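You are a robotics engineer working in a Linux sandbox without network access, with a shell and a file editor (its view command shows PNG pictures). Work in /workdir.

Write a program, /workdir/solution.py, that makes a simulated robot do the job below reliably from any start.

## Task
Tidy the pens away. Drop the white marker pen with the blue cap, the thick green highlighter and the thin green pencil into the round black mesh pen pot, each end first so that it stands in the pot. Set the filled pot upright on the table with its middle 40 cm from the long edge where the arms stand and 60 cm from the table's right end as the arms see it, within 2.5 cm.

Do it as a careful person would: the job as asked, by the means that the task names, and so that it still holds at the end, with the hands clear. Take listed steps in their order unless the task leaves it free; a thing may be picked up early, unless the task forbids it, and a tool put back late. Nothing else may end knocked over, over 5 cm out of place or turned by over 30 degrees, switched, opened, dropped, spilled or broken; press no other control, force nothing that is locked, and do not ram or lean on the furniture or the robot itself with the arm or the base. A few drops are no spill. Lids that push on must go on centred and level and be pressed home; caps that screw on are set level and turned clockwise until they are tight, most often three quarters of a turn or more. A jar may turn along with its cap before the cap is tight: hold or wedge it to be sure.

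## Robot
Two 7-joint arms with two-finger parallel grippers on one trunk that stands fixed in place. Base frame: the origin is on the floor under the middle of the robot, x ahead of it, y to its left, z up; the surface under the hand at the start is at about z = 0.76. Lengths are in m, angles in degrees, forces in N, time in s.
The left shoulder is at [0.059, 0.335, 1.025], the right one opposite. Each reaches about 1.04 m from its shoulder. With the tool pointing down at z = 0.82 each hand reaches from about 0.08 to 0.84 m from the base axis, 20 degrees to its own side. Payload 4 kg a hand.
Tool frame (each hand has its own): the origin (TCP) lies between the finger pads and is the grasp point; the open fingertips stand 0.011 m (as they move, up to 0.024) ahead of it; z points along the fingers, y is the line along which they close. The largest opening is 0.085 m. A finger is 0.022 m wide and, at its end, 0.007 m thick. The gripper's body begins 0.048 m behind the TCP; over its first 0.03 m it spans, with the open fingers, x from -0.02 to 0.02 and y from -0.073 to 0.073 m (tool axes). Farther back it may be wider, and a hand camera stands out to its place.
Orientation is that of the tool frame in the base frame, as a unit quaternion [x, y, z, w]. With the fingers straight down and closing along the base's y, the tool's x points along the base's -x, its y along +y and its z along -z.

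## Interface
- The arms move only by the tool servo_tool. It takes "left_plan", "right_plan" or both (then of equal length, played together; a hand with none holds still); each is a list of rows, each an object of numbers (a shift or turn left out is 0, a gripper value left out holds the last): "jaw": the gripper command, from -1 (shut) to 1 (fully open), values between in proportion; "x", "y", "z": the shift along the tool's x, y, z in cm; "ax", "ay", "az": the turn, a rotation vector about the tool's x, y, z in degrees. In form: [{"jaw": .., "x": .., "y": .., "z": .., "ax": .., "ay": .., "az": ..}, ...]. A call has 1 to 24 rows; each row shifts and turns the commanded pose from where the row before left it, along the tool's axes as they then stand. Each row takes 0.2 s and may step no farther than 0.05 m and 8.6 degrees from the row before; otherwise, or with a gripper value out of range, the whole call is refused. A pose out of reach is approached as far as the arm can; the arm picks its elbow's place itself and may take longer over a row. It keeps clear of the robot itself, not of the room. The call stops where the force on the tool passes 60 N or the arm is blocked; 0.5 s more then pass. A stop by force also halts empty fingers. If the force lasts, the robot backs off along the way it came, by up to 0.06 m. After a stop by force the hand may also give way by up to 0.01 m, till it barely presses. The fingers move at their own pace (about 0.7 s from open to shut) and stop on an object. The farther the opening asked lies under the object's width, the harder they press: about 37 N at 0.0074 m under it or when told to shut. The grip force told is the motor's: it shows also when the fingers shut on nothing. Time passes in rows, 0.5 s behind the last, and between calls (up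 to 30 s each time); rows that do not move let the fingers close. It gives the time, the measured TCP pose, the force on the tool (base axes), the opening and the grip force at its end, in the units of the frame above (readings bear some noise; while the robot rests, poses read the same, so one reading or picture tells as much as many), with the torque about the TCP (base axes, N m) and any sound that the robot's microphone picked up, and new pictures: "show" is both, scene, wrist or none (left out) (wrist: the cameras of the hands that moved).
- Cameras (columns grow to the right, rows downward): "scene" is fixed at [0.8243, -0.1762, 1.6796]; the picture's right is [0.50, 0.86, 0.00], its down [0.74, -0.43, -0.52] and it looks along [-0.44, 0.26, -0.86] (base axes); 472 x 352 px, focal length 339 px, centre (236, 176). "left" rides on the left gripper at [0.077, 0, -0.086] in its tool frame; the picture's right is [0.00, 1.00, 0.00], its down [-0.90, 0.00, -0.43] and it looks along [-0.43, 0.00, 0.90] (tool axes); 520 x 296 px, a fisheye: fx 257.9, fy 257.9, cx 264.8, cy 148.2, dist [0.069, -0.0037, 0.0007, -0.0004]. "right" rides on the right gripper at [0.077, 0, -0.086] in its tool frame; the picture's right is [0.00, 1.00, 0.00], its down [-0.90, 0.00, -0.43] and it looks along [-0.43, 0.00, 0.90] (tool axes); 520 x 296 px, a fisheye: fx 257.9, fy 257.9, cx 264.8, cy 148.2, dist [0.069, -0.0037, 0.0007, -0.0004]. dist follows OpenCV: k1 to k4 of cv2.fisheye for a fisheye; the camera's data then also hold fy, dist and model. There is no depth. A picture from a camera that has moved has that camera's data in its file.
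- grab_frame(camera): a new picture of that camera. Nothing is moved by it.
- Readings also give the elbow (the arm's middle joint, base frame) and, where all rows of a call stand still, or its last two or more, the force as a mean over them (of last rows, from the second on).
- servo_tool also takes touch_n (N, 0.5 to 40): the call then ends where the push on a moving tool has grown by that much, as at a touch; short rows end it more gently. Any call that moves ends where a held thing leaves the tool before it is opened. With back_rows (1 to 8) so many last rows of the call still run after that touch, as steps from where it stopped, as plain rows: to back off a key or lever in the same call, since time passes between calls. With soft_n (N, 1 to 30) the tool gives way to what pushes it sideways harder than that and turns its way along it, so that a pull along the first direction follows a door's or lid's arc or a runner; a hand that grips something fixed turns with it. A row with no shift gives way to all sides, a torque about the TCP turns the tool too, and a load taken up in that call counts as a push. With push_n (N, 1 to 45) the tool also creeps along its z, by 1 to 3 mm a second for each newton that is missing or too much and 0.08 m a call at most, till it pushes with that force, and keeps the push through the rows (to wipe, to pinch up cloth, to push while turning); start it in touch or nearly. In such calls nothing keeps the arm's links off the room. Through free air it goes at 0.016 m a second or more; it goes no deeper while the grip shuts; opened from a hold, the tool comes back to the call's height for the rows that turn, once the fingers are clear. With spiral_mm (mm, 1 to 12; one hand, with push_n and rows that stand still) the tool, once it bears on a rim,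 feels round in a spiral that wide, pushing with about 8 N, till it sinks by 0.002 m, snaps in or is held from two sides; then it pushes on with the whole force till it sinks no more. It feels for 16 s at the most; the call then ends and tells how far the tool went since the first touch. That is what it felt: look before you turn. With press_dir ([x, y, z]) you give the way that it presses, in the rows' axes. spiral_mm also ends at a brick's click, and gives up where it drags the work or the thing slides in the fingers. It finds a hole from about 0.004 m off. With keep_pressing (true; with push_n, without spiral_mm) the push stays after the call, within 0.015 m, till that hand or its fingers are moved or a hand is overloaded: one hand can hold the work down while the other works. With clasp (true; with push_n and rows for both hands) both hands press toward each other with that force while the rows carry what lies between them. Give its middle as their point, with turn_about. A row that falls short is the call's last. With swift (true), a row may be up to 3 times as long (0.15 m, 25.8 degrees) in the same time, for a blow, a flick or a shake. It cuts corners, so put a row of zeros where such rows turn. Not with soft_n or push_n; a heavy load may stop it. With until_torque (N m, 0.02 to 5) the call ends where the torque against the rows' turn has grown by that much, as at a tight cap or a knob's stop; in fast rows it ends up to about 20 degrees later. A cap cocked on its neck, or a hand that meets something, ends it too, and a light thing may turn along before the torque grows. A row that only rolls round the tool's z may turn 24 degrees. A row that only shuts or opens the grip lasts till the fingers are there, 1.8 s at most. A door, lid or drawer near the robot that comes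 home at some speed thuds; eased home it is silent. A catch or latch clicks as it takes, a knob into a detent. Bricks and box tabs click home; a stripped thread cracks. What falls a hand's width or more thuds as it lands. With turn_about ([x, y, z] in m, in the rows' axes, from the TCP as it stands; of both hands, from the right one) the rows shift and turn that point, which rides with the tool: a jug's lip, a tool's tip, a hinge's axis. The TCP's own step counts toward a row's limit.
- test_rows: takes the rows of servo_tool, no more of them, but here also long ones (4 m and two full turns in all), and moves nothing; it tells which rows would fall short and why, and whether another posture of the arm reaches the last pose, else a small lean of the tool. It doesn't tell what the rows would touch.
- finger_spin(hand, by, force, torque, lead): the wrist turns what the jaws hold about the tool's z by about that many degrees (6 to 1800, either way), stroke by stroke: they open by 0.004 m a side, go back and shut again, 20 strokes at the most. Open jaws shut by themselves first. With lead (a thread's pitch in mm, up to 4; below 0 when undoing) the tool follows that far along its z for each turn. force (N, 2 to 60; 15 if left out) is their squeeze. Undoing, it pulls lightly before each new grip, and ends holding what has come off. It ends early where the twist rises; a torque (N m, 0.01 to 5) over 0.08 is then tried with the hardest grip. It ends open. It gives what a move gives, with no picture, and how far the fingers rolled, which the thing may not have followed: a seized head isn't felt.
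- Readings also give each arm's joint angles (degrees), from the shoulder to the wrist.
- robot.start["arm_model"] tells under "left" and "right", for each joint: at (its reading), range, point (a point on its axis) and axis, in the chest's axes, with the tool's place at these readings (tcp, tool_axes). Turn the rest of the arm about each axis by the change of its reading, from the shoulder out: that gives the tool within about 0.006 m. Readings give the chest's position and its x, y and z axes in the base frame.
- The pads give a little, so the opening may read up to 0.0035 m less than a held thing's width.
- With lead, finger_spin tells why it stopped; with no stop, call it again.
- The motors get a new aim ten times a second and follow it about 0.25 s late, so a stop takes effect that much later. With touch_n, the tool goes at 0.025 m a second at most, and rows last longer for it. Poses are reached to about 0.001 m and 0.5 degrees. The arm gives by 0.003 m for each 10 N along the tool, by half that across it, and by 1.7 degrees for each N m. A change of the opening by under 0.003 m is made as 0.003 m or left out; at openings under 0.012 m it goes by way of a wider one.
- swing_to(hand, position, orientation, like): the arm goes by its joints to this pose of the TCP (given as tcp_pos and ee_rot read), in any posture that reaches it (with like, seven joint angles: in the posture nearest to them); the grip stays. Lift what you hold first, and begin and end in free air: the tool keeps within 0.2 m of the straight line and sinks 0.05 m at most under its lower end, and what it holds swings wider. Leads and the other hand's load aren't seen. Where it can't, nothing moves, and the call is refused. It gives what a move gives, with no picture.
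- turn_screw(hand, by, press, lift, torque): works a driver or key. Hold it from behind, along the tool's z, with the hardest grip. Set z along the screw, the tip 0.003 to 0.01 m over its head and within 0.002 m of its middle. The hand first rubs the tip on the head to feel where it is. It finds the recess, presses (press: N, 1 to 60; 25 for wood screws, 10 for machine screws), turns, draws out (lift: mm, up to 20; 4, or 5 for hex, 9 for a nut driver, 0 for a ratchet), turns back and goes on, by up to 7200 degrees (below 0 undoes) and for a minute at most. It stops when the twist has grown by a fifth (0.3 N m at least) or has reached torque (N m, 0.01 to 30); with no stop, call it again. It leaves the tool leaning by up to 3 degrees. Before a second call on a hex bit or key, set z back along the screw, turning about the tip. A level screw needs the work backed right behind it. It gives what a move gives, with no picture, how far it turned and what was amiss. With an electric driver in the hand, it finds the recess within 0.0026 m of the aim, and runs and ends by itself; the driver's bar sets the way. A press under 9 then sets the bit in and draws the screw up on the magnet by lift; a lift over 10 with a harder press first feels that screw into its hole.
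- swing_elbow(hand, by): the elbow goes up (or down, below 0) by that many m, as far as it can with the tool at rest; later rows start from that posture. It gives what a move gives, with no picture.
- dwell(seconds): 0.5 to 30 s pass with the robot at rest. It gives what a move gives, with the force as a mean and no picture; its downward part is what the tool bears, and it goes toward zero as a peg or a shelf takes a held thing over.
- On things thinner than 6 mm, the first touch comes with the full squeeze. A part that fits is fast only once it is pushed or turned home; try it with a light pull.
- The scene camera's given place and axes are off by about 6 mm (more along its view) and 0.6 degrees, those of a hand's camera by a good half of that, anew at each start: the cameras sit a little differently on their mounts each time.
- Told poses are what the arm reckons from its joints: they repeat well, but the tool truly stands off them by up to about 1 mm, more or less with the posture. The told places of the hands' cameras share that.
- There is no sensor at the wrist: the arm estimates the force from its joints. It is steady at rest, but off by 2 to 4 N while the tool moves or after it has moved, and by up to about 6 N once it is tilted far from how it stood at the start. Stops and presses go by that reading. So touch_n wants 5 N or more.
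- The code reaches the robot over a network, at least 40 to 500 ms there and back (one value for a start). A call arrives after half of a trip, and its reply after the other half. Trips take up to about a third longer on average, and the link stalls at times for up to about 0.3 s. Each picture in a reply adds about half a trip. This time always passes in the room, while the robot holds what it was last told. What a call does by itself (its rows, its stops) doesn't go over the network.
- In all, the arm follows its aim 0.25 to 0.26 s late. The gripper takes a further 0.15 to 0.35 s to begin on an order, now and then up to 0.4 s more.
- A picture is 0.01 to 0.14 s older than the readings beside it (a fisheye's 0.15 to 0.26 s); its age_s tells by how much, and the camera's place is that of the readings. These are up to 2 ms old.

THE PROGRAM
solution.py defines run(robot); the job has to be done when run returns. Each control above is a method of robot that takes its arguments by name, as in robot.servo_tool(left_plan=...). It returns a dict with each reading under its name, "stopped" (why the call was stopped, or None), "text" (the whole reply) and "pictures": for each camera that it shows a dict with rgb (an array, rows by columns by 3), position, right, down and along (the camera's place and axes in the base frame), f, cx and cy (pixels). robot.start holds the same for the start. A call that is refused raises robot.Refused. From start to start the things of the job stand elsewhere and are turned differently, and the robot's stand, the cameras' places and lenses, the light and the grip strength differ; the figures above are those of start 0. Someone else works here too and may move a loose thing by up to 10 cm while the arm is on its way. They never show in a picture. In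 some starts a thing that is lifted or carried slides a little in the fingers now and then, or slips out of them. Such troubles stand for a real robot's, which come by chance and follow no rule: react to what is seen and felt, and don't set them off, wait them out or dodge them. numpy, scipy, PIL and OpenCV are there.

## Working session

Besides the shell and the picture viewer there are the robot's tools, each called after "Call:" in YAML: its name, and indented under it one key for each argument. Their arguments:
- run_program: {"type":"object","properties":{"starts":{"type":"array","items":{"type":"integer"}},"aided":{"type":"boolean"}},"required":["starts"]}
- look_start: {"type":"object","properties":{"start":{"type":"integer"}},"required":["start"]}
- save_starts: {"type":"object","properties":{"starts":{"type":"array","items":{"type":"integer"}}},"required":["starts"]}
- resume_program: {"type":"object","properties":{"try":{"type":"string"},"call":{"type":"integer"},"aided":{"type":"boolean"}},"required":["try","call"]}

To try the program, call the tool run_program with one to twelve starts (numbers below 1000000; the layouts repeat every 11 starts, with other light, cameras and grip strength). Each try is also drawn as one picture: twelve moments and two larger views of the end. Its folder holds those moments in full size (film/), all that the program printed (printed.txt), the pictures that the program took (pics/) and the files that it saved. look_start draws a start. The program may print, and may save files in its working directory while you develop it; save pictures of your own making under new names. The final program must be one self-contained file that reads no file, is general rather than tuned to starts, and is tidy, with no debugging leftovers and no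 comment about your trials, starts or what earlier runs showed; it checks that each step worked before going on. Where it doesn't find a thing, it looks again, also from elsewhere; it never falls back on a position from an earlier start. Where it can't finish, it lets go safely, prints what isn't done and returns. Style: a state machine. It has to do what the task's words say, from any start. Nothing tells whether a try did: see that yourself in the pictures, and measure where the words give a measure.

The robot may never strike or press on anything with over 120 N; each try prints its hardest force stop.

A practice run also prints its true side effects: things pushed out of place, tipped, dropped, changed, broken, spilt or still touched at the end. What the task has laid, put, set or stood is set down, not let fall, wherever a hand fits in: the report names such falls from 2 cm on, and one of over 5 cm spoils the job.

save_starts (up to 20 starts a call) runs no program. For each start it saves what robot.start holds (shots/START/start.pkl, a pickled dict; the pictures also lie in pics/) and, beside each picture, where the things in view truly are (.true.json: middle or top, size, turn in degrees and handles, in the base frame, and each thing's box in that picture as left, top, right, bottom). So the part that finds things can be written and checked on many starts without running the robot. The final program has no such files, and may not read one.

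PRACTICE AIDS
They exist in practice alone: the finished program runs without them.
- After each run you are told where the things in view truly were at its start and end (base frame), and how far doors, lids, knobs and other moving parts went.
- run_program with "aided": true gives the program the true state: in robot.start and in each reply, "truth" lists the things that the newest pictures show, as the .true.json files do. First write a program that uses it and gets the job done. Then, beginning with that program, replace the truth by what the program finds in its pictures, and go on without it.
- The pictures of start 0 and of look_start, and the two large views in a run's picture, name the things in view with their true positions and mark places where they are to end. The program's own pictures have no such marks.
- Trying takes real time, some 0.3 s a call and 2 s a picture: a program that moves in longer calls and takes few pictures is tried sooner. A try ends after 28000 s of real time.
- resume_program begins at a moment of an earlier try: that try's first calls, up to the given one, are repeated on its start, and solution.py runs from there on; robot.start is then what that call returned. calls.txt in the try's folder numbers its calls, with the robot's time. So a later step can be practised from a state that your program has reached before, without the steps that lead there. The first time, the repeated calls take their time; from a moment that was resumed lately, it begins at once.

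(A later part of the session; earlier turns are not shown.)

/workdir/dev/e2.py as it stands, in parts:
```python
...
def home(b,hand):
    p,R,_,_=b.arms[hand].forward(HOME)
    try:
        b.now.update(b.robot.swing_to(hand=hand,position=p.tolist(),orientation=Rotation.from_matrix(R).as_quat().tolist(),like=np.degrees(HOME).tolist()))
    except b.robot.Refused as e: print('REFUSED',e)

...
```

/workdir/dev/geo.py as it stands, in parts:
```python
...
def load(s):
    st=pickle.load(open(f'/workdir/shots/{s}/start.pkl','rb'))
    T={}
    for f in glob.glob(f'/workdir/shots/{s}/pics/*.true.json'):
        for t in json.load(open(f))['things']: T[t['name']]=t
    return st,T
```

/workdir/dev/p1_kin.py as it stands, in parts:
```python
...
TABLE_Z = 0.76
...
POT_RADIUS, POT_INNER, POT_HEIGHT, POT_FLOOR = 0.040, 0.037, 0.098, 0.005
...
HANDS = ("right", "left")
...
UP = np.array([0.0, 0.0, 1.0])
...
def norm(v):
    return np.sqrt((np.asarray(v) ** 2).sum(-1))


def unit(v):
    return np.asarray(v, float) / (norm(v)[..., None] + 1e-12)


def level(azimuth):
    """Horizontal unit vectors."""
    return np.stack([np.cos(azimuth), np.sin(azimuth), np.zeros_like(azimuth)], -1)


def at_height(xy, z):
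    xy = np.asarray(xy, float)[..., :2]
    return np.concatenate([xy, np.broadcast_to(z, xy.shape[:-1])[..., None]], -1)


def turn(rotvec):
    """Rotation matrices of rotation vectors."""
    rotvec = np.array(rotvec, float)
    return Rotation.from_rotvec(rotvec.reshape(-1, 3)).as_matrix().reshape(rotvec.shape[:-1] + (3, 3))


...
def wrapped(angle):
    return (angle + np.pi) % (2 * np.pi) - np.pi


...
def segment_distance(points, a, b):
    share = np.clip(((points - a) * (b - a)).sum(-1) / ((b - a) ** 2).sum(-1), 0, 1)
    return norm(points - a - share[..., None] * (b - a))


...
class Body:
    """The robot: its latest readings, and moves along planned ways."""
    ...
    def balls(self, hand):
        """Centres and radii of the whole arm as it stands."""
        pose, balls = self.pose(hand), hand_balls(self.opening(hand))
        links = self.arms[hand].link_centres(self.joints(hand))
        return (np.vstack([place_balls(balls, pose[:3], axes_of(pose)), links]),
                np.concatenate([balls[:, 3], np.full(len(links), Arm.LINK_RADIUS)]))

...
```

```bash
cd /workdir/dev; cat > p2_view.py <<'E'


# ---------------------------------------------------------------- pictures

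WOOD = np.array([0.42, 0.30, 0.22], np.float32)


def ramp(values, low, high):
    return np.clip((values - low) / (high - low), 0, 1)


def table_grid(x_range, y_range, step, z=TABLE_Z):
    x, y = np.meshgrid(np.arange(*x_range, step), np.arange(*y_range, step), indexing="ij")
    return np.stack([x, y, np.full_like(x, z)], -1)


class View:
    """A hand camera's picture, balanced on the table's wood, with the robot masked out."""

    def __init__(self, picture, hand, robot_balls, mount):
        self.hand = hand
        self.told_place = np.array(picture["position"], float)
        self.told_axes = unit([picture["right"], picture["down"], picture["along"]]).T
        self.focal = np.array([picture["f"], picture["fy"]])
        self.centre = np.array([picture["cx"], picture["cy"]])
        self.lens = np.append(np.array(picture["dist"])[::-1], 1.0)
        self.set_mount(mount)
        raw = np.asarray(picture["rgb"], np.float32)
        self.clear = self._not_robot(raw.shape[:2], *robot_balls)
        colours = self._lookup(raw, table_grid((0.3, 0.8), (-0.5, 0.6), 0.01).reshape(-1, 3))
        brown = colours[(colours[:, 0] > 1.05 * colours[:, 1]) & (colours[:, 1] > colours[:, 2])]
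        wood = np.median(brown, axis=0) if len(brown) > 30 else 255 * WOOD
        self.rgb = cv2.GaussianBlur(raw * (WOOD / wood), (0, 0), 0.6)
        red, green, blue = np.moveaxis(self.rgb, -1, 0)
        self.maps = {
            "rgb": self.rgb,
            "light": np.log(self.rgb.mean(-1) + 0.03),
            "green": ramp((green - np.maximum(red, 1.15 * blue)) / (green + 0.1), -0.10, 0.20),
            "blue": ramp((blue - np.maximum(red, green)) / (blue + 0.1), 0.02, 0.25),
            "white": ramp(self.rgb.min(-1), 0.33, 0.55),
            "warm": (red - blue) / (WOOD[0] - WOOD[2]),
        }
        hue = np.log((self.rgb + 0.02) / (WOOD + 0.02))
        hue -= hue.mean(-1, keepdims=True)
        brightness = self.maps["light"] - np.log(WOOD.mean() + 0.03)
        self.maps["wood"] = (1 - ramp(norm(hue), 0.22, 0.32)) * (1 - ramp(np.abs(brightness), 0.35, 0.55))

    def set_mount(self, mount):
        """Corrects the told camera by a shift and a turn in its own axes."""
        self.place = self.told_place + self.told_axes @ mount[:3]
        self.axes = self.told_axes @ turn(mount[3:])

    def pixels(self, points):
        local = (points - self.place) @ self.axes
        off_axis = np.hypot(local[..., 0], local[..., 1]) + 1e-9
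        angle = np.arctan2(off_axis, local[..., 2])
        scale = angle * np.polyval(self.lens, np.minimum(angle, 1.6) ** 2) / off_axis
        return self.centre + self.focal * local[..., :2] * scale[..., None]

    def _not_robot(self, shape, centres, radii):
        covered = np.zeros(shape, np.uint8)
        angles = np.linspace(0, 2 * np.pi, 16, endpoint=False)[:, None]
        for centre, radius in zip(centres, radii):
            ray, reach = unit(centre - self.place), norm(centre - self.place)
            if ray @ self.axes[:, 2] > 0.3 and reach > 1.5 * radius:
                side = unit(np.cross(ray, self.axes[:, 1]))
                outline = centre + (1.05 * radius + 0.003) * (np.cos(angles) * side + np.sin(angles) * np.cross(ray, side))
                cv2.fillPoly(covered, [self.pixels(outline).round().astype(np.int32)], 1)
        return covered == 0

    def _lookup(self, image, points):
        """The image at the points; NaN where they are out of sight."""
        pixels = self.pixels(points).astype(np.float32).reshape(-1, 2)
        count = len(pixels)
        pixels = np.resize(pixels, (count // 1024 + 1, 1024, 2))
        masked = np.where(self.clear if image.ndim == 2 else self.clear[..., None], image, np.nan).astype(np.float32)
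        values = cv2.remap(masked, pixels, None, cv2.INTER_LINEAR, borderValue=(np.nan,) * 4)
        return values.reshape((-1,) + image.shape[2:])[:count].reshape(points.shape[:-1] + image.shape[2:])

    def sample(self, name, points):
        return self._lookup(self.maps[name], points)

    def on_table(self, pixels_of, mount):
        """Where the rays to the given table points would meet the table with another mount."""
        rays = (pixels_of - self.place) @ self.axes @ (self.told_axes @ turn(mount[3:])).T
        place = self.told_place + self.told_axes @ mount[:3]
        return place + rays * (TABLE_Z - place[2]) / rays[..., 2:]


def blur_within(image, mask, sigma):
    weight = mask.astype(np.float32)
    total = cv2.GaussianBlur(np.where(mask, image, 0).astype(np.float32), (0, 0), sigma)
    return total / (cv2.GaussianBlur(weight, (0, 0), sigma) + 1e-6)


def calibrate_mounts(views):
    """Each hand camera's mount error, found by laying the views' wood grain over one another."""
    step = 0.002
    grid = table_grid((0.29, 0.85), (-0.55, 0.55), step)
    spread = np.tile([0.003] * 3 + [0.006] * 3, 2)
    mounts = np.zeros((2, 6))
    for sigma in (4.0, 4.0, 3.0, 2.0, 2.0, 1.3, 1.3, 1.3):
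        grains, masks, flows = [], [], []
        for view in views:
            index = HANDS.index(view.hand)
            view.set_mount(mounts[index])
            wood = (view.sample("wood", grid) > 0.5) & (norm(grid - view.place) < 0.6)
            mask = cv2.erode(wood.astype(np.uint8), np.ones((9, 9))) > 0
            light = view.sample("light", grid)
            grains.append(blur_within(light, mask, sigma) - blur_within(light, mask, 3 * sigma))
            masks.append(cv2.erode(mask.astype(np.uint8), np.ones((int(4 * sigma) | 1,) * 2)) > 0)
            coarse = grid[::2, ::2]
            flow = np.zeros(coarse.shape[:2] + (2, 12))
            for k, nudge in enumerate(1e-4 * np.eye(6)):
                flow[..., 6 * index + k] = (view.on_table(coarse, mounts[index] + nudge) - coarse)[..., :2] / 1e-4
            flows.append(flow)
        normal = np.diag(spread ** -2.0)
        pull = -normal @ mounts.ravel()
        for a in range(len(views)):
            for b in range(a):
                both = (masks[a] & masks[b])[::2, ::2]
                if both.sum() < 200:
                    continue
                slope = np.stack(np.gradient((grains[a] + grains[b]) / 2, step), -1)[::2, ::2][both]
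                rows = np.einsum("ni,nij->nj", slope, flows[a][both] - flows[b][both])
                differ = (grains[a] - grains[b])[::2, ::2][both]
                noise = 1.5 * np.median(np.abs(differ)) + 1e-4
                weight = 0.02 / (noise ** 2 + (differ / 2) ** 2)
                normal += rows.T @ (weight[:, None] * rows)
                pull += rows.T @ (weight * differ)
        mounts += np.linalg.solve(normal, pull).reshape(2, 6)
    for view in views:
        view.set_mount(mounts[HANDS.index(view.hand)])
    return dict(zip(HANDS, mounts))
E
cat > off.py <<'E'
import glob,pickle,time,os,sys
for _f in sorted(glob.glob('/workdir/dev/p[0-9]_*.py')): exec(compile(open(_f).read(),_f,'exec'))
np.set_printoptions(precision=1,suppress=True,linewidth=170)
class R_: pass
def body_of(e):
    r=R_();r.start=e['st'];return Body(r)
def mkview(e,mount=np.zeros(6)):
    b=body_of(e);bs=[b.balls(h) for h in HANDS]
    return View(e['pic'],e['cam'],(np.vstack([x[0] for x in bs]),np.concatenate([x[1] for x in bs])),mount)
def loadrun(d):
    L=pickle.load(open(d+'/log.pkl','rb'));T={}
    for e in L[:8]: T.update(e['truth'])
    return L,T
SURV=sorted(glob.glob('/workdir/runs/00[56]_*'))
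def calviews(d):
    L,T=loadrun(d);f=d+'/mounts.pkl'
    if not os.path.exists(f): pickle.dump(calibrate_mounts([mkview(e) for e in L[:8]]),open(f,'wb'))
    m=pickle.load(open(f,'rb'));return [mkview(e,m[e['cam']]) for e in L if e['cam']!='scene'],T,L
def save(im,name='o'): cv2.imwrite(f'/workdir/dev/{name}.png',(np.clip(np.nan_to_num(im),0,1)*255).astype(np.uint8)[...,::-1] if im.ndim==3 else (np.clip(np.nan_to_num(im),0,1)*255).astype(np.uint8))
E
cat > c1.py <<'E'
exec(open('off.py').read())
rows=[]
for d in SURV:
    L,T=loadrun(d);V=[mkview(e) for e in L]
    def errs():
        out=[]
        c=np.array(T['highlighter']['centre']);y=np.radians(T['highlighter']['yaw']);u=level(np.array(y));n=np.cross(UP,u)
        for name,m in (('highlighter','green'),('marker pen','blue')):
          c=np.array(T[name]['centre']);e=[]
          g=table_grid((c[0]-.08,c[0]+.08),(c[1]-.08,c[1]+.08),0.001,c[2])
          for v in V:
            s=v.sample(m,g)
            y=np.radians(T[name]['yaw']);u=level(np.array(y));n=np.cross(UP,u)
            near=(abs((g-c)@n)<0.02)&(abs((g-c)@u)<0.075)
            if np.isnan(s[near]).any(): continue
            w=(np.nan_to_num(s)>0.5)*near
            e.append(((g-c)*w[...,None]).sum((0,1))/w.sum()@np.array([u,n]).T)
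          e=np.array(e)*1000;out.append((len(e),e.mean(0),e.std(0)))
        return out
    a=errs();t=time.time();m=calibrate_mounts(V);t=time.time()-t
    print(d[-8:],round(t,1),*[np.r_[1000*m[h][:3],np.degrees(m[h][3:])*10] for h in HANDS])
    print('     ',*a[0],*a[1],' -> ',*errs()[0],*errs()[1])
E
python3 c1.py
```

```text
_start14 3.3 [ 2.1  1.3 -1.6  5.7 -2.6 -1.8] [ 2.4 -1.8 -6.9 -0.3  0.6  0.6]
      4 [4.6 2.3] [1.7 3.7] 1 [30.8  1.6] [0. 0.]  ->  4 [ 5.  -0.1] [1.6 0.4] 1 [34.2  0.6] [0. 0.]
5_start3 3.3 [ 3.4 -0.4 -1.5 -2.  -1.8  3.2] [ 5.4 -2.7 -2.2  0.2  0.8  0.5]
      4 [6.6 1.3] [1.4 4.8] 1 [32.3  1.7] [0. 0.]  ->  4 [ 5.4 -0.6] [1.3 0.4] 1 [31.1  0.2] [0. 0.]
6_start0 3.2 [ 1.1  1.8  1.3  0.9  1.4 -3.7] [-1.1 -2.7 -2.7  1.3 -0.6  2.3]
      6 [ 4.9 -0.8] [1.9 2.9] 2 [38.1  3.2] [0.9 1.2]  ->  6 [4. 1.] [0.5 0.2] 2 [36.3 -0.2] [2.9 0.1]
6_start1 3.1 [1.1 1.8 5.5 0.4 0.5 1.8] [ 2.9  0.4 -1.7 -3.3  0.4 -2.8]
      4 [5.  0.2] [2.3 3.1] 2 [36.1  1.8] [2.2 3.1]  ->  4 [ 5.9 -0.5] [1.2 0.2] 2 [36.6  2.4] [0.  0.1]
_start10 3.0 [-0.6  2.2  7.7 -2.6  2.7  3.5] [ 1.  -0.  -0.4  0.6 -3.1  1.4]
      4 [5.  1.1] [2.4 1.9] 2 [32.7  0.2] [0.4 0.1]  ->  4 [ 3.5 -0. ] [0.7 0.7] 2 [32.4  0.6] [0.9 0.4]
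6_start2 3.2 [ 3.3 -2.5  0.3 -0.9  1.9  1.7] [ 4.1 -3.   0.7  0.2 -2.7  1.3]
      4 [6.5 1.4] [1.7 2.6] 2 [30.4 -0.2] [0.2 2.7]  ->  4 [ 4.4 -0.8] [1.7 0.2] 2 [34.5  1.6] [1.6 0.1]
6_start4 3.9 [ 0.1 -2.3  2.3  2.3 -0.2 -0.2] [ 5.  -0.5  3.9  1.4 -0.5 -3.7]
      5 [ 6.4 -2.7] [3.4 3.6] 1 [32.2  2.9] [0. 0.]  ->  5 [ 5.8 -0.2] [2.1 0.4] 1 [35.2  1.3] [0. 0.]
6_start5 3.1 [ 1.8  1.6  3.6 -5.3  1.8  0.9] [ 1.8  3.5 -0.3  6.3 -1.4  1.3]
      3 [7.5 4.5] [4.2 1.9] 3 [35.1  0.4] [3.5 0.4]  ->  3 [8.  0.8] [1.8 0.2] 3 [33.4  1.2] [1.3 0.2]
6_start6 3.2 [-1.  -1.8 -1.1  2.6 -1.8 -0.6] [ 3.8  0.7  4.2 -3.4  2.4  0.8]
      3 [0.2 1.3] [5.2 3.6] 2 [29.8 -1.2] [0.1 3.5]  ->  3 [3.5 1.2] [0.9 0.3] 2 [31.   0.3] [1.6 0.6]
6_start7 2.9 [ 1.1  0.3 -2.1 -0.4 -0.9  1.9] [ 3.8  3.8  1.   0.9  0.8 -0.1]
      5 [ 6.3 -2.3] [4.5 1.8] 1 [34.2 -1.4] [0. 0.]  ->  4 [ 4.4 -0.9] [2.1 0.5] 1 [33.7 -1.5] [0. 0.]
6_start8 3.1 [ 1.4 -1.5 -4.4  2.1  0.  -0.5] [-3.4  1.5  5.5  3.2 -2.6 -0.2]
      4 [ 7.1 -1.6] [2.6 2.3] 1 [34.   9.3] [0. 0.]  ->  3 [4.5 0.1] [1.2 0.2] 1 [34.3  0.7] [0. 0.]
6_start9 3.2 [ 3.   1.1 -0.1  0.  -1.8 -0.5] [-1.4 -0.7 -2.3 -0.5  0.1 -3.4]
      4 [ 5.4 -2. ] [2.6 1.1] 4 [36.3  1.4] [1.4 1.4]  ->  4 [ 5.5 -0.4] [1.4 0.2] 4 [35.8  1.3] [0.5 0.3]
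```

```bash
cd /workdir/dev; cat > c2.py <<'E'
exec(open('off.py').read())
cols=[]
for name in ('marker pen','highlighter','pencil'):
    rows=[]
    for d in SURV:
        V,T,L=calviews(d);t=T[name];c=np.array(t['centre']);u=level(np.array(np.radians(t['yaw'])));n=np.cross(UP,u)
        a,b=np.meshgrid(np.arange(-0.1,0.1,0.0008),np.arange(-0.016,0.016,0.0008));P=c+a[...,None]*u+b[...,None]*n
        k=0
        for v in V:
            s=v.sample('rgb',P)
            if np.isnan(s).mean()<0.05 and k<2:
                k+=1;m=np.stack([v.sample('white',P),v.sample('green',P),v.sample('blue',P)],-1)
                rows.append(np.hstack([s*0.9,m]))
    cols.append(np.vstack(rows))
h=min(len(c) for c in cols);save(np.hstack([c[:h] for c in cols]))
E
python3 c2.py
```

```text
(no output)
```

View /workdir/dev/o.png

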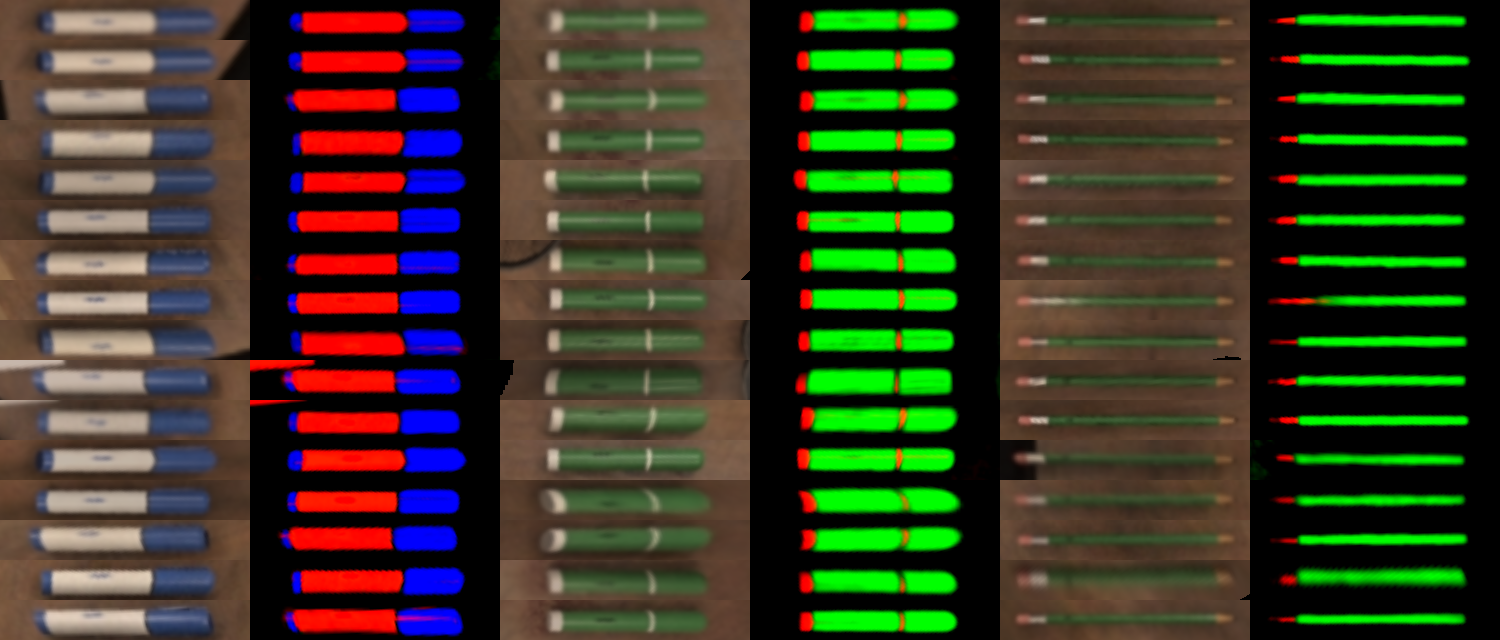

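```bash
cd /workdir/dev; cat > c3.py <<'E'
exec(open('off.py').read())
W=[];ims=[]
for d in SURV:
    V,T,L=calviews(d);t=T['marker pen'];c=np.array(t['centre']);u=level(np.array(np.radians(t['yaw'])))
    for v in V:
        s=v.sample('rgb',c+np.array([-0.045,-0.04,0.0,0.005])[:,None]*u).mean(0)
        if not np.isnan(s).any(): W.append(s)
    c=np.array(T['pen pot']['centre']);k=0
    for v in V:
        P=table_grid((c[0]-.07,c[0]+.0699),(c[1]-.07,c[1]+.0699),0.001,0.857)
        s=v.sample('rgb',P)
        if np.isnan(s).mean()<0.2 and k<2:
            k+=1;ims.append(np.hstack([s*1.5,np.repeat(v.sample('warm',P)[...,None],3,-1)*0.7+0.1]))
print(np.mean(W,0)*100,np.std(np.array(W)/np.array(W)[:,1:2],0)*100)
save(np.vstack([np.hstack(ims[i:i+5]) for i in range(0,20,5)]))
E
python3 c3.py
```

```text
[85.  77.3 69.4] [1.2 0.  1.6]
```

View /workdir/dev/o.png

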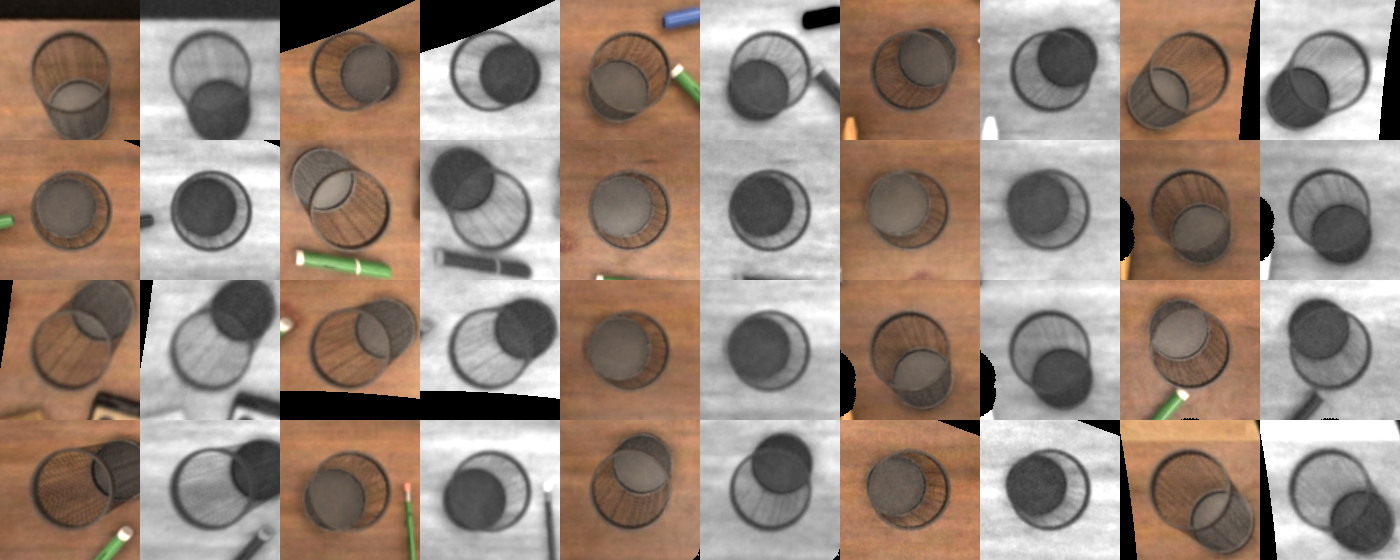

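```bash
cd /workdir/dev; python3 - <<'E'
s=open('p2_view.py').read()
a=s.index('        raw = np.asarray(picture');b=s.index('    def set_mount')
s=s[:a]+'''        raw = np.asarray(picture["rgb"], np.float32)
        hidden = self._robot_mask(raw.shape[:2], *robot_balls)
        self.maps = {"raw": raw}
        colours = self.sample("raw", table_grid((0.3, 0.8), (-0.5, 0.6), 0.01).reshape(-1, 3))
        brown = colours[(colours[:, 0] > 1.1 * colours[:, 1]) & (colours[:, 1] > 1.05 * colours[:, 2])
                        & (colours[:, 0] > 40)]
        wood = np.median(brown, axis=0) if len(brown) > 30 else 255 * WOOD
        rgb = cv2.GaussianBlur(raw * (WOOD / wood), (0, 0), 0.6)
        rgb[hidden] = np.nan
        red, green, blue = np.moveaxis(rgb, -1, 0)
        tone = np.log((rgb + 0.02) / (WOOD + 0.02))
        light = tone.mean(-1)
        self.maps = {
            "tone": tone,
            "light": light,
            "warm": (red - blue) / (WOOD[0] - WOOD[2]),
            "wood": (1 - ramp(norm(tone - light[..., None]), 0.16, 0.24)) * (1 - ramp(np.abs(light), 0.35, 0.55)),
            "paint": np.stack([ramp(rgb.min(-1), 0.33, 0.60),
                               ramp((green - np.maximum(red, 1.1 * blue)) / (green + 0.1), -0.08, 0.24),
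                               ramp((blue - np.maximum(red, green)) / (blue + 0.1), 0.05, 0.30)], -1),
        }

'''+s[b:]
s=s.replace('_not_robot','_robot_mask').replace('return covered == 0','return covered > 0').replace('[0.42, 0.30, 0.22]','[0.382, 0.300, 0.245]')
a=s.index('    def _lookup');b=s.index('    def on_table')
s=s[:a]+'''    def sample(self, name, points):
        """A map's values at the points; NaN where they are out of sight."""
        image = self.maps[name]
        pixels = self.pixels(points).astype(np.float32).reshape(-1, 2)
        count = len(pixels)
        pixels = np.resize(pixels, (count // 1024 + 1, 1024, 2))
        values = cv2.remap(image, pixels, None, cv2.INTER_LINEAR, borderValue=(np.nan,) * 4)
        return values.reshape((-1,) + image.shape[2:])[:count].reshape(points.shape[:-1] + image.shape[2:])

'''+s[b:]
s=s.replace('def on_table(self, pixels_of, mount)','def on_table(self, points, mount)').replace('rays = (pixels_of - self.place)','rays = (points - self.place)')
s=s.replace('WOOD = np.array([0.382, 0.300, 0.245], np.float32)\n','WOOD = np.array([0.382, 0.300, 0.245], np.float32)\nWHITE, GREEN, BLUE = range(3)  # channels of the "paint" map\n')
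open('p2_view.py','w').write(s)
E
cat > p3_find.py <<'E'


# ---------------------------------------------------------------- finding things

RIM_Z, FLOOR_Z = TABLE_Z + POT_HEIGHT, TABLE_Z + POT_FLOOR
SEARCH_X, SEARCH_Y = (0.16, 1.0), (-0.76, 0.80)
RANDOM = np.random.default_rng(0)


@dataclass(frozen=True)
class Pen:
    """A kind of pen. Bands are (from, to, paint), measured along it from its middle."""
    name: str
    length: float
    radius: float
    bands: tuple

    @property
    def main_band(self):
        return max((band for band in self.bands if band[2] != WHITE), key=lambda band: band[1] - band[0])


PENS = (
    Pen("marker", 0.135, 0.009, ((-0.067, -0.059, BLUE), (-0.059, 0.018, WHITE), (0.018, 0.067, BLUE))),
    Pen("highlighter", 0.122, 0.0085, ((-0.061, -0.053, WHITE), (-0.053, 0.016, GREEN), (0.016, 0.022, WHITE),
                                       (0.022, 0.061, GREEN))),
    Pen("pencil", 0.172, 0.004, ((-0.080, -0.063, WHITE), (-0.063, 0.072, GREEN))),
)


@dataclass
class Sighting:
    """Where a pen is, and how well the pictures agree."""
    pen: Pen
    middle: np.ndarray
    axis: np.ndarray
    score: float = 1.0

    @property
    def ends(self):
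        return self.middle + np.outer([-0.5, 0.5], self.axis) * self.pen.length

    @property
    def foot(self):
        return min(self.ends, key=lambda end: end[2])

    @property
    def head(self):
        return max(self.ends, key=lambda end: end[2])


def climb(score, starts, spread, keep=6, rounds=10, brood=40):
    """The best parameters and their score, by random hill climbing from the best few starts."""
    scores = score(starts)
    chosen = []
    for index in np.argsort(-scores):
        if all(np.abs((starts[index] - starts[other]) / spread).max() > 1.5 for other in chosen):
            chosen.append(index)
        if len(chosen) == keep:
            break
    best = starts[chosen]
    for stage in range(rounds):
        steps = RANDOM.normal(size=(len(best), brood, best.shape[1])) * spread * 0.75 ** stage
        steps[:, 0] = 0
        tries = best[:, None] + steps
        scores = score(tries.reshape(-1, best.shape[1])).reshape(len(best), brood)
        best = tries[np.arange(len(best)), scores.argmax(1)]
    return best[scores.max(1).argmax()], float(scores.max())


def pen_stencil(pen):
    """Points on and round the pen as (along, across), each with its weight on the three paints."""
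    points, weights = [], []
    colour = np.eye(3)[pen.main_band[2]]
    inner, outer = 0.6 * pen.radius, pen.radius + 0.005
    for start, end, paint in pen.bands:
        count = max(1, round((end - start) / 0.009))
        share = (end - start) / count
        for along in start + share * (np.arange(count) + 0.5):
            own = share * np.eye(3)[paint] * (0.7 if paint == WHITE else 1.0)
            points += [(along, across) for across in (-inner, 0, inner, -outer, outer)]
            weights += [0.4 * own, 0.2 * own, 0.4 * own] + [-0.45 * own] * 2
    coloured = [band for band in pen.bands if band[2] != WHITE]
    for edge, outward in ((coloured[0][0], -1), (coloured[-1][1], 1)):
        for gap in (0.004, 0.009, 0.016):
            points.append((edge + outward * gap, 0))
            weights.append(-0.006 * colour)
    return np.array(points), np.array(weights)


def pen_score(views, pen, middle, axis, others=()):
    """How well the views show the pen in each given place, from 0 to 1; other pens' pixels don't count."""
    stencil, weights = pen_stencil(pen)
    worth = np.clip(weights, 0, None).sum(1)
    spine = middle[:, None] + stencil[:, :1] * axis[:, None]
    gain, seen = 0.0, 0.0
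    for view in views:
        points = spine + stencil[:, 1:] * unit(np.cross(axis, middle - view.place))[:, None]
        paint = view.sample("paint", points)
        for other in others:
            paint[covered_by(view, other, points)] = 0
        trust = np.minimum(1, (0.4 / norm(middle - view.place)) ** 2)
        gain = gain + trust * np.nansum(paint * weights, axis=(1, 2))
        seen = seen + trust * (np.isfinite(paint[..., 0]) @ worth)
    return gain / np.maximum(seen, 0.6 * worth.sum())


def covered_by(view, sighting, points):
    """Which points lie on the same pixels as the sighted pen."""
    first, last = view.pixels(sighting.ends)
    width = view.focal[0] * (sighting.pen.radius + 0.001) / norm(sighting.middle - view.place)
    return segment_distance(view.pixels(points), first, last) < width


def find_lying(views, pen, others=()):
    """The best place for the pen lying on the table, or None."""
    start, end, paint = pen.main_band
    height = TABLE_Z + pen.radius
    grid = table_grid(SEARCH_X, SEARCH_Y, 0.003, height)
    samples = np.array([view.sample("paint", grid)[..., paint] for view in views])
    painted = grid[np.nansum(samples, 0) > 0.4 * np.maximum(1, np.isfinite(samples).sum(0))][:, :2]
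    if len(painted) < 8:
        return None
    starts = []
    for seed in painted[RANDOM.permutation(len(painted))[:500]]:
        around = painted[norm(painted - seed) < 0.035] - seed
        direction = np.linalg.eigh(np.cov(np.vstack([around, [[0, 0], [1e-4, 0]]]).T))[1][:, 1]
        for way in (direction, -direction):
            starts.append([*(seed - way * (start + end) / 2), np.arctan2(way[1], way[0])])

    def score(x):
        return pen_score(views, pen, at_height(x, height), level(x[:, 2]), others)

    best, quality = climb(score, np.array(starts), np.array([0.005, 0.005, 0.06]))
    return Sighting(pen, at_height(best, height), level(best[2]), quality)


def pot_score(views, centres):
    """How well the views show an upright pot at each centre: a grey floor disc below a thin dark rim."""
    ring = level(np.linspace(0, 2 * np.pi, 32, endpoint=False))
    rim_z = RIM_Z - 0.002
    circles = [(0.034, FLOOR_Z), (0.045, TABLE_Z), (0.033, rim_z), (0.0385, rim_z), (0.044, rim_z)]
    points = at_height(centres, 0.0)[:, None, None] + np.array([r * ring + z * UP for r, z in circles])
    gain, seen = np.zeros((2, len(centres))), np.zeros((2, len(centres)))
    for view in views:
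        floor, table, inside, rim, outside = np.moveaxis(np.clip(view.sample("warm", points), -0.1, 1.3), 1, 0)
        ridge = 0.6 * np.minimum(inside, outside) + 0.2 * (inside + outside) - rim
        cues = np.array([np.clip(table - floor, 0, 0.7) / 0.7, np.clip(ridge, -0.1, 0.3) / 0.3])
        trust = np.minimum(1, (0.4 / norm(at_height(centres, TABLE_Z) - view.place)) ** 2)
        gain += trust * np.nansum(cues, -1)
        seen += trust * np.isfinite(cues).sum(-1)
    base, rim = gain / np.maximum(seen, 20)
    return 0.35 * base + 0.65 * rim


def find_pot(views):
    """The pot's centre on the table and how well the views agree."""
    grid = table_grid(SEARCH_X, SEARCH_Y, 0.004)
    warm = np.clip([view.sample("warm", grid) for view in views], 0, 1)
    count = np.isfinite(warm).sum(0)
    grey = 1 - np.nansum(warm, 0) / np.maximum(count, 1)
    radius = norm(np.mgrid[-14:15, -14:15].T) * 0.004
    disc, collar = radius < 0.036, (radius > 0.043) & (radius < 0.056)
    response = cv2.filter2D(np.where(count > 0, grey, 0), -1, disc / disc.sum() - collar / collar.sum())
    starts = grid.reshape(-1, 3)[np.argsort(-response.ravel())[:1200], :2]
    best, quality = climb(lambda x: pot_score(views, x), starts, np.array([0.004, 0.004]), keep=4, rounds=8, brood=24)
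    return at_height(best, TABLE_Z), quality


def find_table_edge(views, inner_point, outward, span):
    """The first unbroken straight edge outward of inner_point, as (point, outward normal), or None."""
    offsets = np.arange(0, 0.40, 0.001)
    found = []
    for skew in np.radians(np.arange(-4, 4.1, 0.5)):
        normal = level(outward + skew)
        points = (inner_point + offsets[:, None, None] * normal
                  + np.arange(-span / 2, span / 2, 0.005)[:, None] * np.cross(UP, normal))
        steps = []
        for view in views:
            tone = cv2.blur(view.sample("tone", points), (1, 3), borderType=cv2.BORDER_REPLICATE)
            step = tone[6:] - tone[:-6]
            steps.append(norm(2 * step - step.mean(-1, keepdims=True)))
        steps = np.array(steps)
        count = np.isfinite(steps).sum(0)
        step = np.nansum(np.minimum(steps, 0.8), 0) / np.maximum(count, 1)
        profile = np.sort(step, axis=1)[:, step.shape[1] // 4:step.shape[1] // 2].mean(1)
        found.append((profile, normal))
    profiles = np.array([profile for profile, _ in found])
    strong = np.flatnonzero(profiles.max(0) > max(0.10, 0.4 * profiles.max()))
    if not len(strong):
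        return None
    window = profiles[:, strong[0]:strong[0] + 15]
    row = window.max(1).argmax()
    peak = np.clip(window[row] - 0.6 * window[row].max(), 0, None)
    offset = offsets[strong[0] + 3] + 0.001 * (peak @ np.arange(len(peak))) / peak.sum()
    return inner_point + offset * found[row][1], found[row][1]
E
sed -i 's/    a=errs();t=time/    t=time/' c1.py; rm -f ../runs/*/mounts.pkl
cat > c4.py <<'E'
exec(open('off.py').read())
NM={'marker':'marker pen','highlighter':'highlighter','pencil':'pencil'}
for d in SURV:
    V,T,L=calviews(d);t0=time.time();out=[d[-7:]]
    p,q=find_pot(V);out.append(f"pot {(p-T['pen pot']['centre'])[:2]*1000} {q:.2f}");t1=time.time()
    for pen in PENS:
        s=find_lying(V,pen);t=T[NM[pen.name]]
        out.append(f"| {(s.middle-t['centre'])[:2]*1000} {np.degrees(wrapped(np.arctan2(s.axis[1],s.axis[0])-np.radians(t['yaw']))):.1f} {s.score:.2f}")
    t2=time.time();top=np.array(T['craft table']['top'])
    for pt,o,span,true in (((0.42,-0.15,TABLE_Z),np.pi,0.9,top[0]-0.425),((0.50,-0.50,TABLE_Z),-np.pi/2,0.40,top[1]-0.9)):
        r=find_table_edge(V,np.array(pt),o,span);k=0 if o>0 else 1
        out.append('E None' if r is None else f"E {(r[0][k]-true)*1000:.1f} {np.degrees(r[1][1-k]):.1f}")
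    print(*out,f't {t1-t0:.1f} {t2-t1:.1f} {time.time()-t2:.1f}')
E
python3 c4.py
```

```text
start14 pot [-0.6 -0.6] 0.59 | [-1.1 -1.2] -0.5 0.90 | [0.6 0.2] -0.6 0.90 | [0.3 0.9] 0.6 0.84 E None E 1.4 0.0 t 0.1 0.6 1.0
_start3 pot [0.1 0.1] 0.59 | [-0.1 -1.1] -0.7 0.91 | [1.  0.1] -0.6 0.91 | [0.6 1.1] 0.7 0.85 E None E 1.5 0.0 t 0.1 0.5 1.0
_start0 pot [0.4 0. ] 0.67 | [-0.7  0.6] -0.5 0.90 | [ 1.4 -1. ] 0.0 0.90 | [0.2 0.1] 0.1 0.80 E None E -0.0 0.0 t 0.1 0.5 1.0
_start1 pot [1.1 1.2] 0.64 | [1.7 0.6] -0.2 0.94 | [ 0.9 -0.2] -0.1 0.93 | [0.8 0.2] 0.4 0.84 E None E 1.3 0.0 t 0.1 0.6 1.0
start10 pot [0.2 0.5] 0.68 | [ 1.  -0.2] -0.7 0.92 | [ 0.5 -1.2] -0.5 0.87 | [-0.8 -0.2] -0.2 0.75 E None E 0.7 0.0 t 0.1 0.5 1.0
_start2 pot [ 0.3 -0.6] 0.69 | [-2.6  1.5] -0.5 0.94 | [ 0.6 -0.4] -0.2 0.89 | [-0.4  1.6] -0.1 0.86 E 128.2 -0.5 E 2.7 0.5 t 0.1 0.6 1.0
_start4 pot [-0.6 -0.6] 0.64 | [-2.6 -1. ] 0.2 0.90 | [-0.   1.1] -0.4 0.89 | [-0.4 -0.4] 0.4 0.80 E None E -1.3 0.0 t 0.1 0.6 1.1
_start5 pot [ 0.2 -0.6] 0.70 | [ 0.5 -1.3] 0.6 0.94 | [ 2.5 -2.3] 0.1 0.89 | [-0.2 -1. ] -0.5 0.80 E None E None t 0.1 0.5 1.0
_start6 pot [ 0.5 -0.2] 0.67 | [-1.2 -1.3] -0.0 0.93 | [ 1.7 -1.5] -0.1 0.90 | [ 1.8 -0.3] -0.1 0.76 E 127.5 -0.5 E 0.7 0.0 t 0.1 0.5 1.0
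_start7 pot [-1.1  0.4] 0.64 | [-2.1  1.3] 0.5 0.93 | [-0.3 -1.1] -0.4 0.91 | [-9.1  4.4] 179.5 0.75 E None E 174.4 -0.5 t 0.1 0.6 1.0
_start8 pot [0.3 0.6] 0.71 | [-2.  -0.9] 0.2 0.95 | [-0.3  0.4] 0.9 0.86 | [1.1 0.3] -0.1 0.79 E None E None t 0.1 0.6 1.0
_start9 pot [-0.9 -0.9] 0.71 | [-1.3 -0.5] 0.0 0.95 | [-1.  -0.4] 0.2 0.92 | [-1.6 -0.6] 0.4 0.81 E 84.3 3.5 E -0.5 0.0 t 0.1 0.5 1.0
```

```bash
cd /workdir/dev; python3 - <<'E'
s=open('p3_find.py').read()
s=s.replace('''            tone = cv2.blur(view.sample("tone", points), (1, 3), borderType=cv2.BORDER_REPLICATE)
''','''            tone = view.sample("tone", points)
            tone = (tone[:, 2:] + tone[:, 1:-1] + tone[:, :-2]) / 3
''')
s=s.replace('''    starts = []
    for seed in painted[RANDOM.permutation(len(painted))[:500]]:
        around = painted[norm(painted - seed) < 0.035] - seed
        direction = np.linalg.eigh(np.cov(np.vstack([around, [[0, 0], [1e-4, 0]]]).T))[1][:, 1]
        for way in (direction, -direction):
            starts.append([*(seed - way * (start + end) / 2), np.arctan2(way[1], way[0])])

    def score(x):
        return pen_score(views, pen, at_height(x, height), level(x[:, 2]), others)

    best, quality = climb(score, np.array(starts), np.array([0.005, 0.005, 0.06]))
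''','''    seeds = painted[RANDOM.permutation(len(painted))[:500]]
    turns = np.array([grain_direction(painted[norm(painted - seed) < 0.035]) for seed in seeds])
    turns = np.concatenate([turns, turns + np.pi])
    starts = np.column_stack([np.vstack([seeds, seeds]) - level(turns)[:, :2] * (start + end) / 2, turns])

    def score(x):
        return pen_score(views, pen, at_height(x, height), level(x[:, 2]), others)

    best, _ = climb(score, starts, np.array([0.005, 0.005, 0.06]), rounds=6)
    reverse = best + np.append(level(best[2])[:2] * (start + end), np.pi)
    best, quality = climb(score, np.array([best, reverse]), np.array([0.002, 0.002, 0.02]))
''')
s=s.replace('''def find_lying(''','''def grain_direction(points):
    """The azimuth along which a patch of points is longest."""
    x, y = (points - points.mean(0)).T
    return np.arctan2(2 * x @ y, x @ x - y @ y) / 2


def find_lying(''')
s=s.replace("    return inner_point + offset * found","    global PROF; PROF=profiles.max(0)\n    return inner_point + offset * found")
open('p3_find.py','w').write(s)
s=open('c4.py').read()
s=s.replace("{np.degrees(r[1][1-k]):.1f}\")","{np.degrees(r[1][1-k]):.1f} ({PROF.max():.2f} {PROF[:int(abs(true-pt[k])*1000)-14].max():.2f})\")")
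open('c4.py','w').write(s)
E
python3 c4.py
```

```text
start14 pot [-0.6 -0.6] 0.59 | [-1.2 -1.3] -0.4 0.90 | [0.7 0.3] -0.7 0.90 | [0.3 1.1] 0.7 0.84 E -0.1 0.0 (0.62 0.10) E 1.3 -0.5 (0.43 0.09) t 0.1 0.5 1.0
_start3 pot [0.  0.1] 0.59 | [-0.1 -1. ] -0.7 0.91 | [1.  0.2] -0.6 0.91 | [0.7 1.3] 0.7 0.85 E 1.2 0.0 (0.63 0.10) E 1.5 0.0 (0.46 0.09) t 0.1 0.5 0.9
_start0 pot [0.5 0. ] 0.67 | [-0.7  0.7] -0.7 0.90 | [ 1.4 -1. ] 0.1 0.90 | [0.1 0. ] 0.1 0.80 E -0.0 0.0 (0.65 0.09) E 0.3 0.0 (0.52 0.08) t 0.1 0.5 0.9
_start1 pot [1.  1.2] 0.64 | [1.7 0.4] -0.2 0.94 | [ 0.8 -0.1] 0.1 0.93 | [ 0.7 -0.2] 0.5 0.84 E 2.3 0.0 (0.68 0.10) E 1.4 0.0 (0.36 0.08) t 0.1 0.5 0.9
start10 pot [0.2 0.7] 0.68 | [ 0.9 -0. ] -0.2 0.92 | [ 0.5 -1.1] -0.3 0.87 | [-1. -0.] -0.1 0.75 E 1.1 0.0 (0.76 0.10) E 0.8 0.0 (0.47 0.08) t 0.1 0.5 1.0
_start2 pot [ 0.3 -0.6] 0.69 | [-2.5  1.4] -0.7 0.94 | [ 0.6 -0.5] -0.2 0.89 | [-0.3  1.6] -0.2 0.86 E -0.0 0.0 (0.66 0.10) E 1.2 0.5 (0.52 0.06) t 0.1 0.5 0.9
_start4 pot [-0.6 -0.5] 0.64 | [-2.5 -0.8] 0.2 0.90 | [-0.   1.3] -0.5 0.89 | [-0.3 -0.4] 0.4 0.80 E -0.3 0.0 (0.64 0.10) E -1.3 0.0 (0.51 0.09) t 0.1 0.5 0.9
_start5 pot [-0.  -0.4] 0.70 | [ 0.5 -1.3] 0.7 0.94 | [ 2.7 -2.6] 0.1 0.89 | [-0.1 -0.9] -0.5 0.80 E 1.7 0.0 (0.66 0.09) E 0.8 0.0 (0.40 0.06) t 0.1 0.5 0.9
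_start6 pot [ 0.7 -0.4] 0.67 | [-1.2 -1.3] 0.0 0.93 | [ 1.8 -1.4] -0.3 0.90 | [ 1.8 -0.5] -0.2 0.76 E 1.1 0.0 (0.52 0.10) E 0.7 0.0 (0.47 0.07) t 0.1 0.5 1.0
_start7 pot [-1.   0.3] 0.64 | [-2.   1.3] 0.6 0.93 | [-0.3 -1.1] -0.3 0.91 | [-9.2  4.3] 179.5 0.75 E -3.1 0.0 (0.65 0.10) E 1.0 0.0 (0.49 0.13) t 0.1 0.5 1.0
_start8 pot [0.4 0.9] 0.71 | [-2.  -0.9] 0.1 0.95 | [-0.2  0.4] 0.8 0.86 | [1.2 0.3] -0.2 0.79 E 1.4 0.0 (0.68 0.09) E 1.9 0.0 (0.47 0.08) t 0.1 0.5 1.0
_start9 pot [-0.8 -1. ] 0.71 | [-1.3 -0.6] 0.1 0.95 | [-0.9 -0.4] 0.3 0.92 | [-1.5 -0.4] 0.4 0.81 E -0.5 0.0 (0.76 0.11) E -0.9 0.5 (0.52 0.07) t 0.1 0.5 0.9
```

```bash
cd /workdir/dev; cat > c5.py <<'E'
exec(open('off.py').read())
rows=[]
for d in ['006_start7','006_start6','006_start10']:
    V,T,L=calviews('/workdir/runs/'+d);t=T['pencil'];c=np.array(t['centre']);u=level(np.array(np.radians(t['yaw'])));n=np.cross(UP,u)
    a,b=np.meshgrid(np.arange(-0.1,0.1,0.0004),np.arange(-0.01,0.01,0.0004));P=c+a[...,None]*u+b[...,None]*n
    for v in V:
        s=np.exp(v.sample('tone',P))*(WOOD+.02)-.02
        if np.isnan(s).mean()<0.5: rows.append(np.hstack([s*1.2,v.sample('paint',P)]))
save(np.vstack(rows))
E
python3 c5.py
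```

```text
(no output)
```

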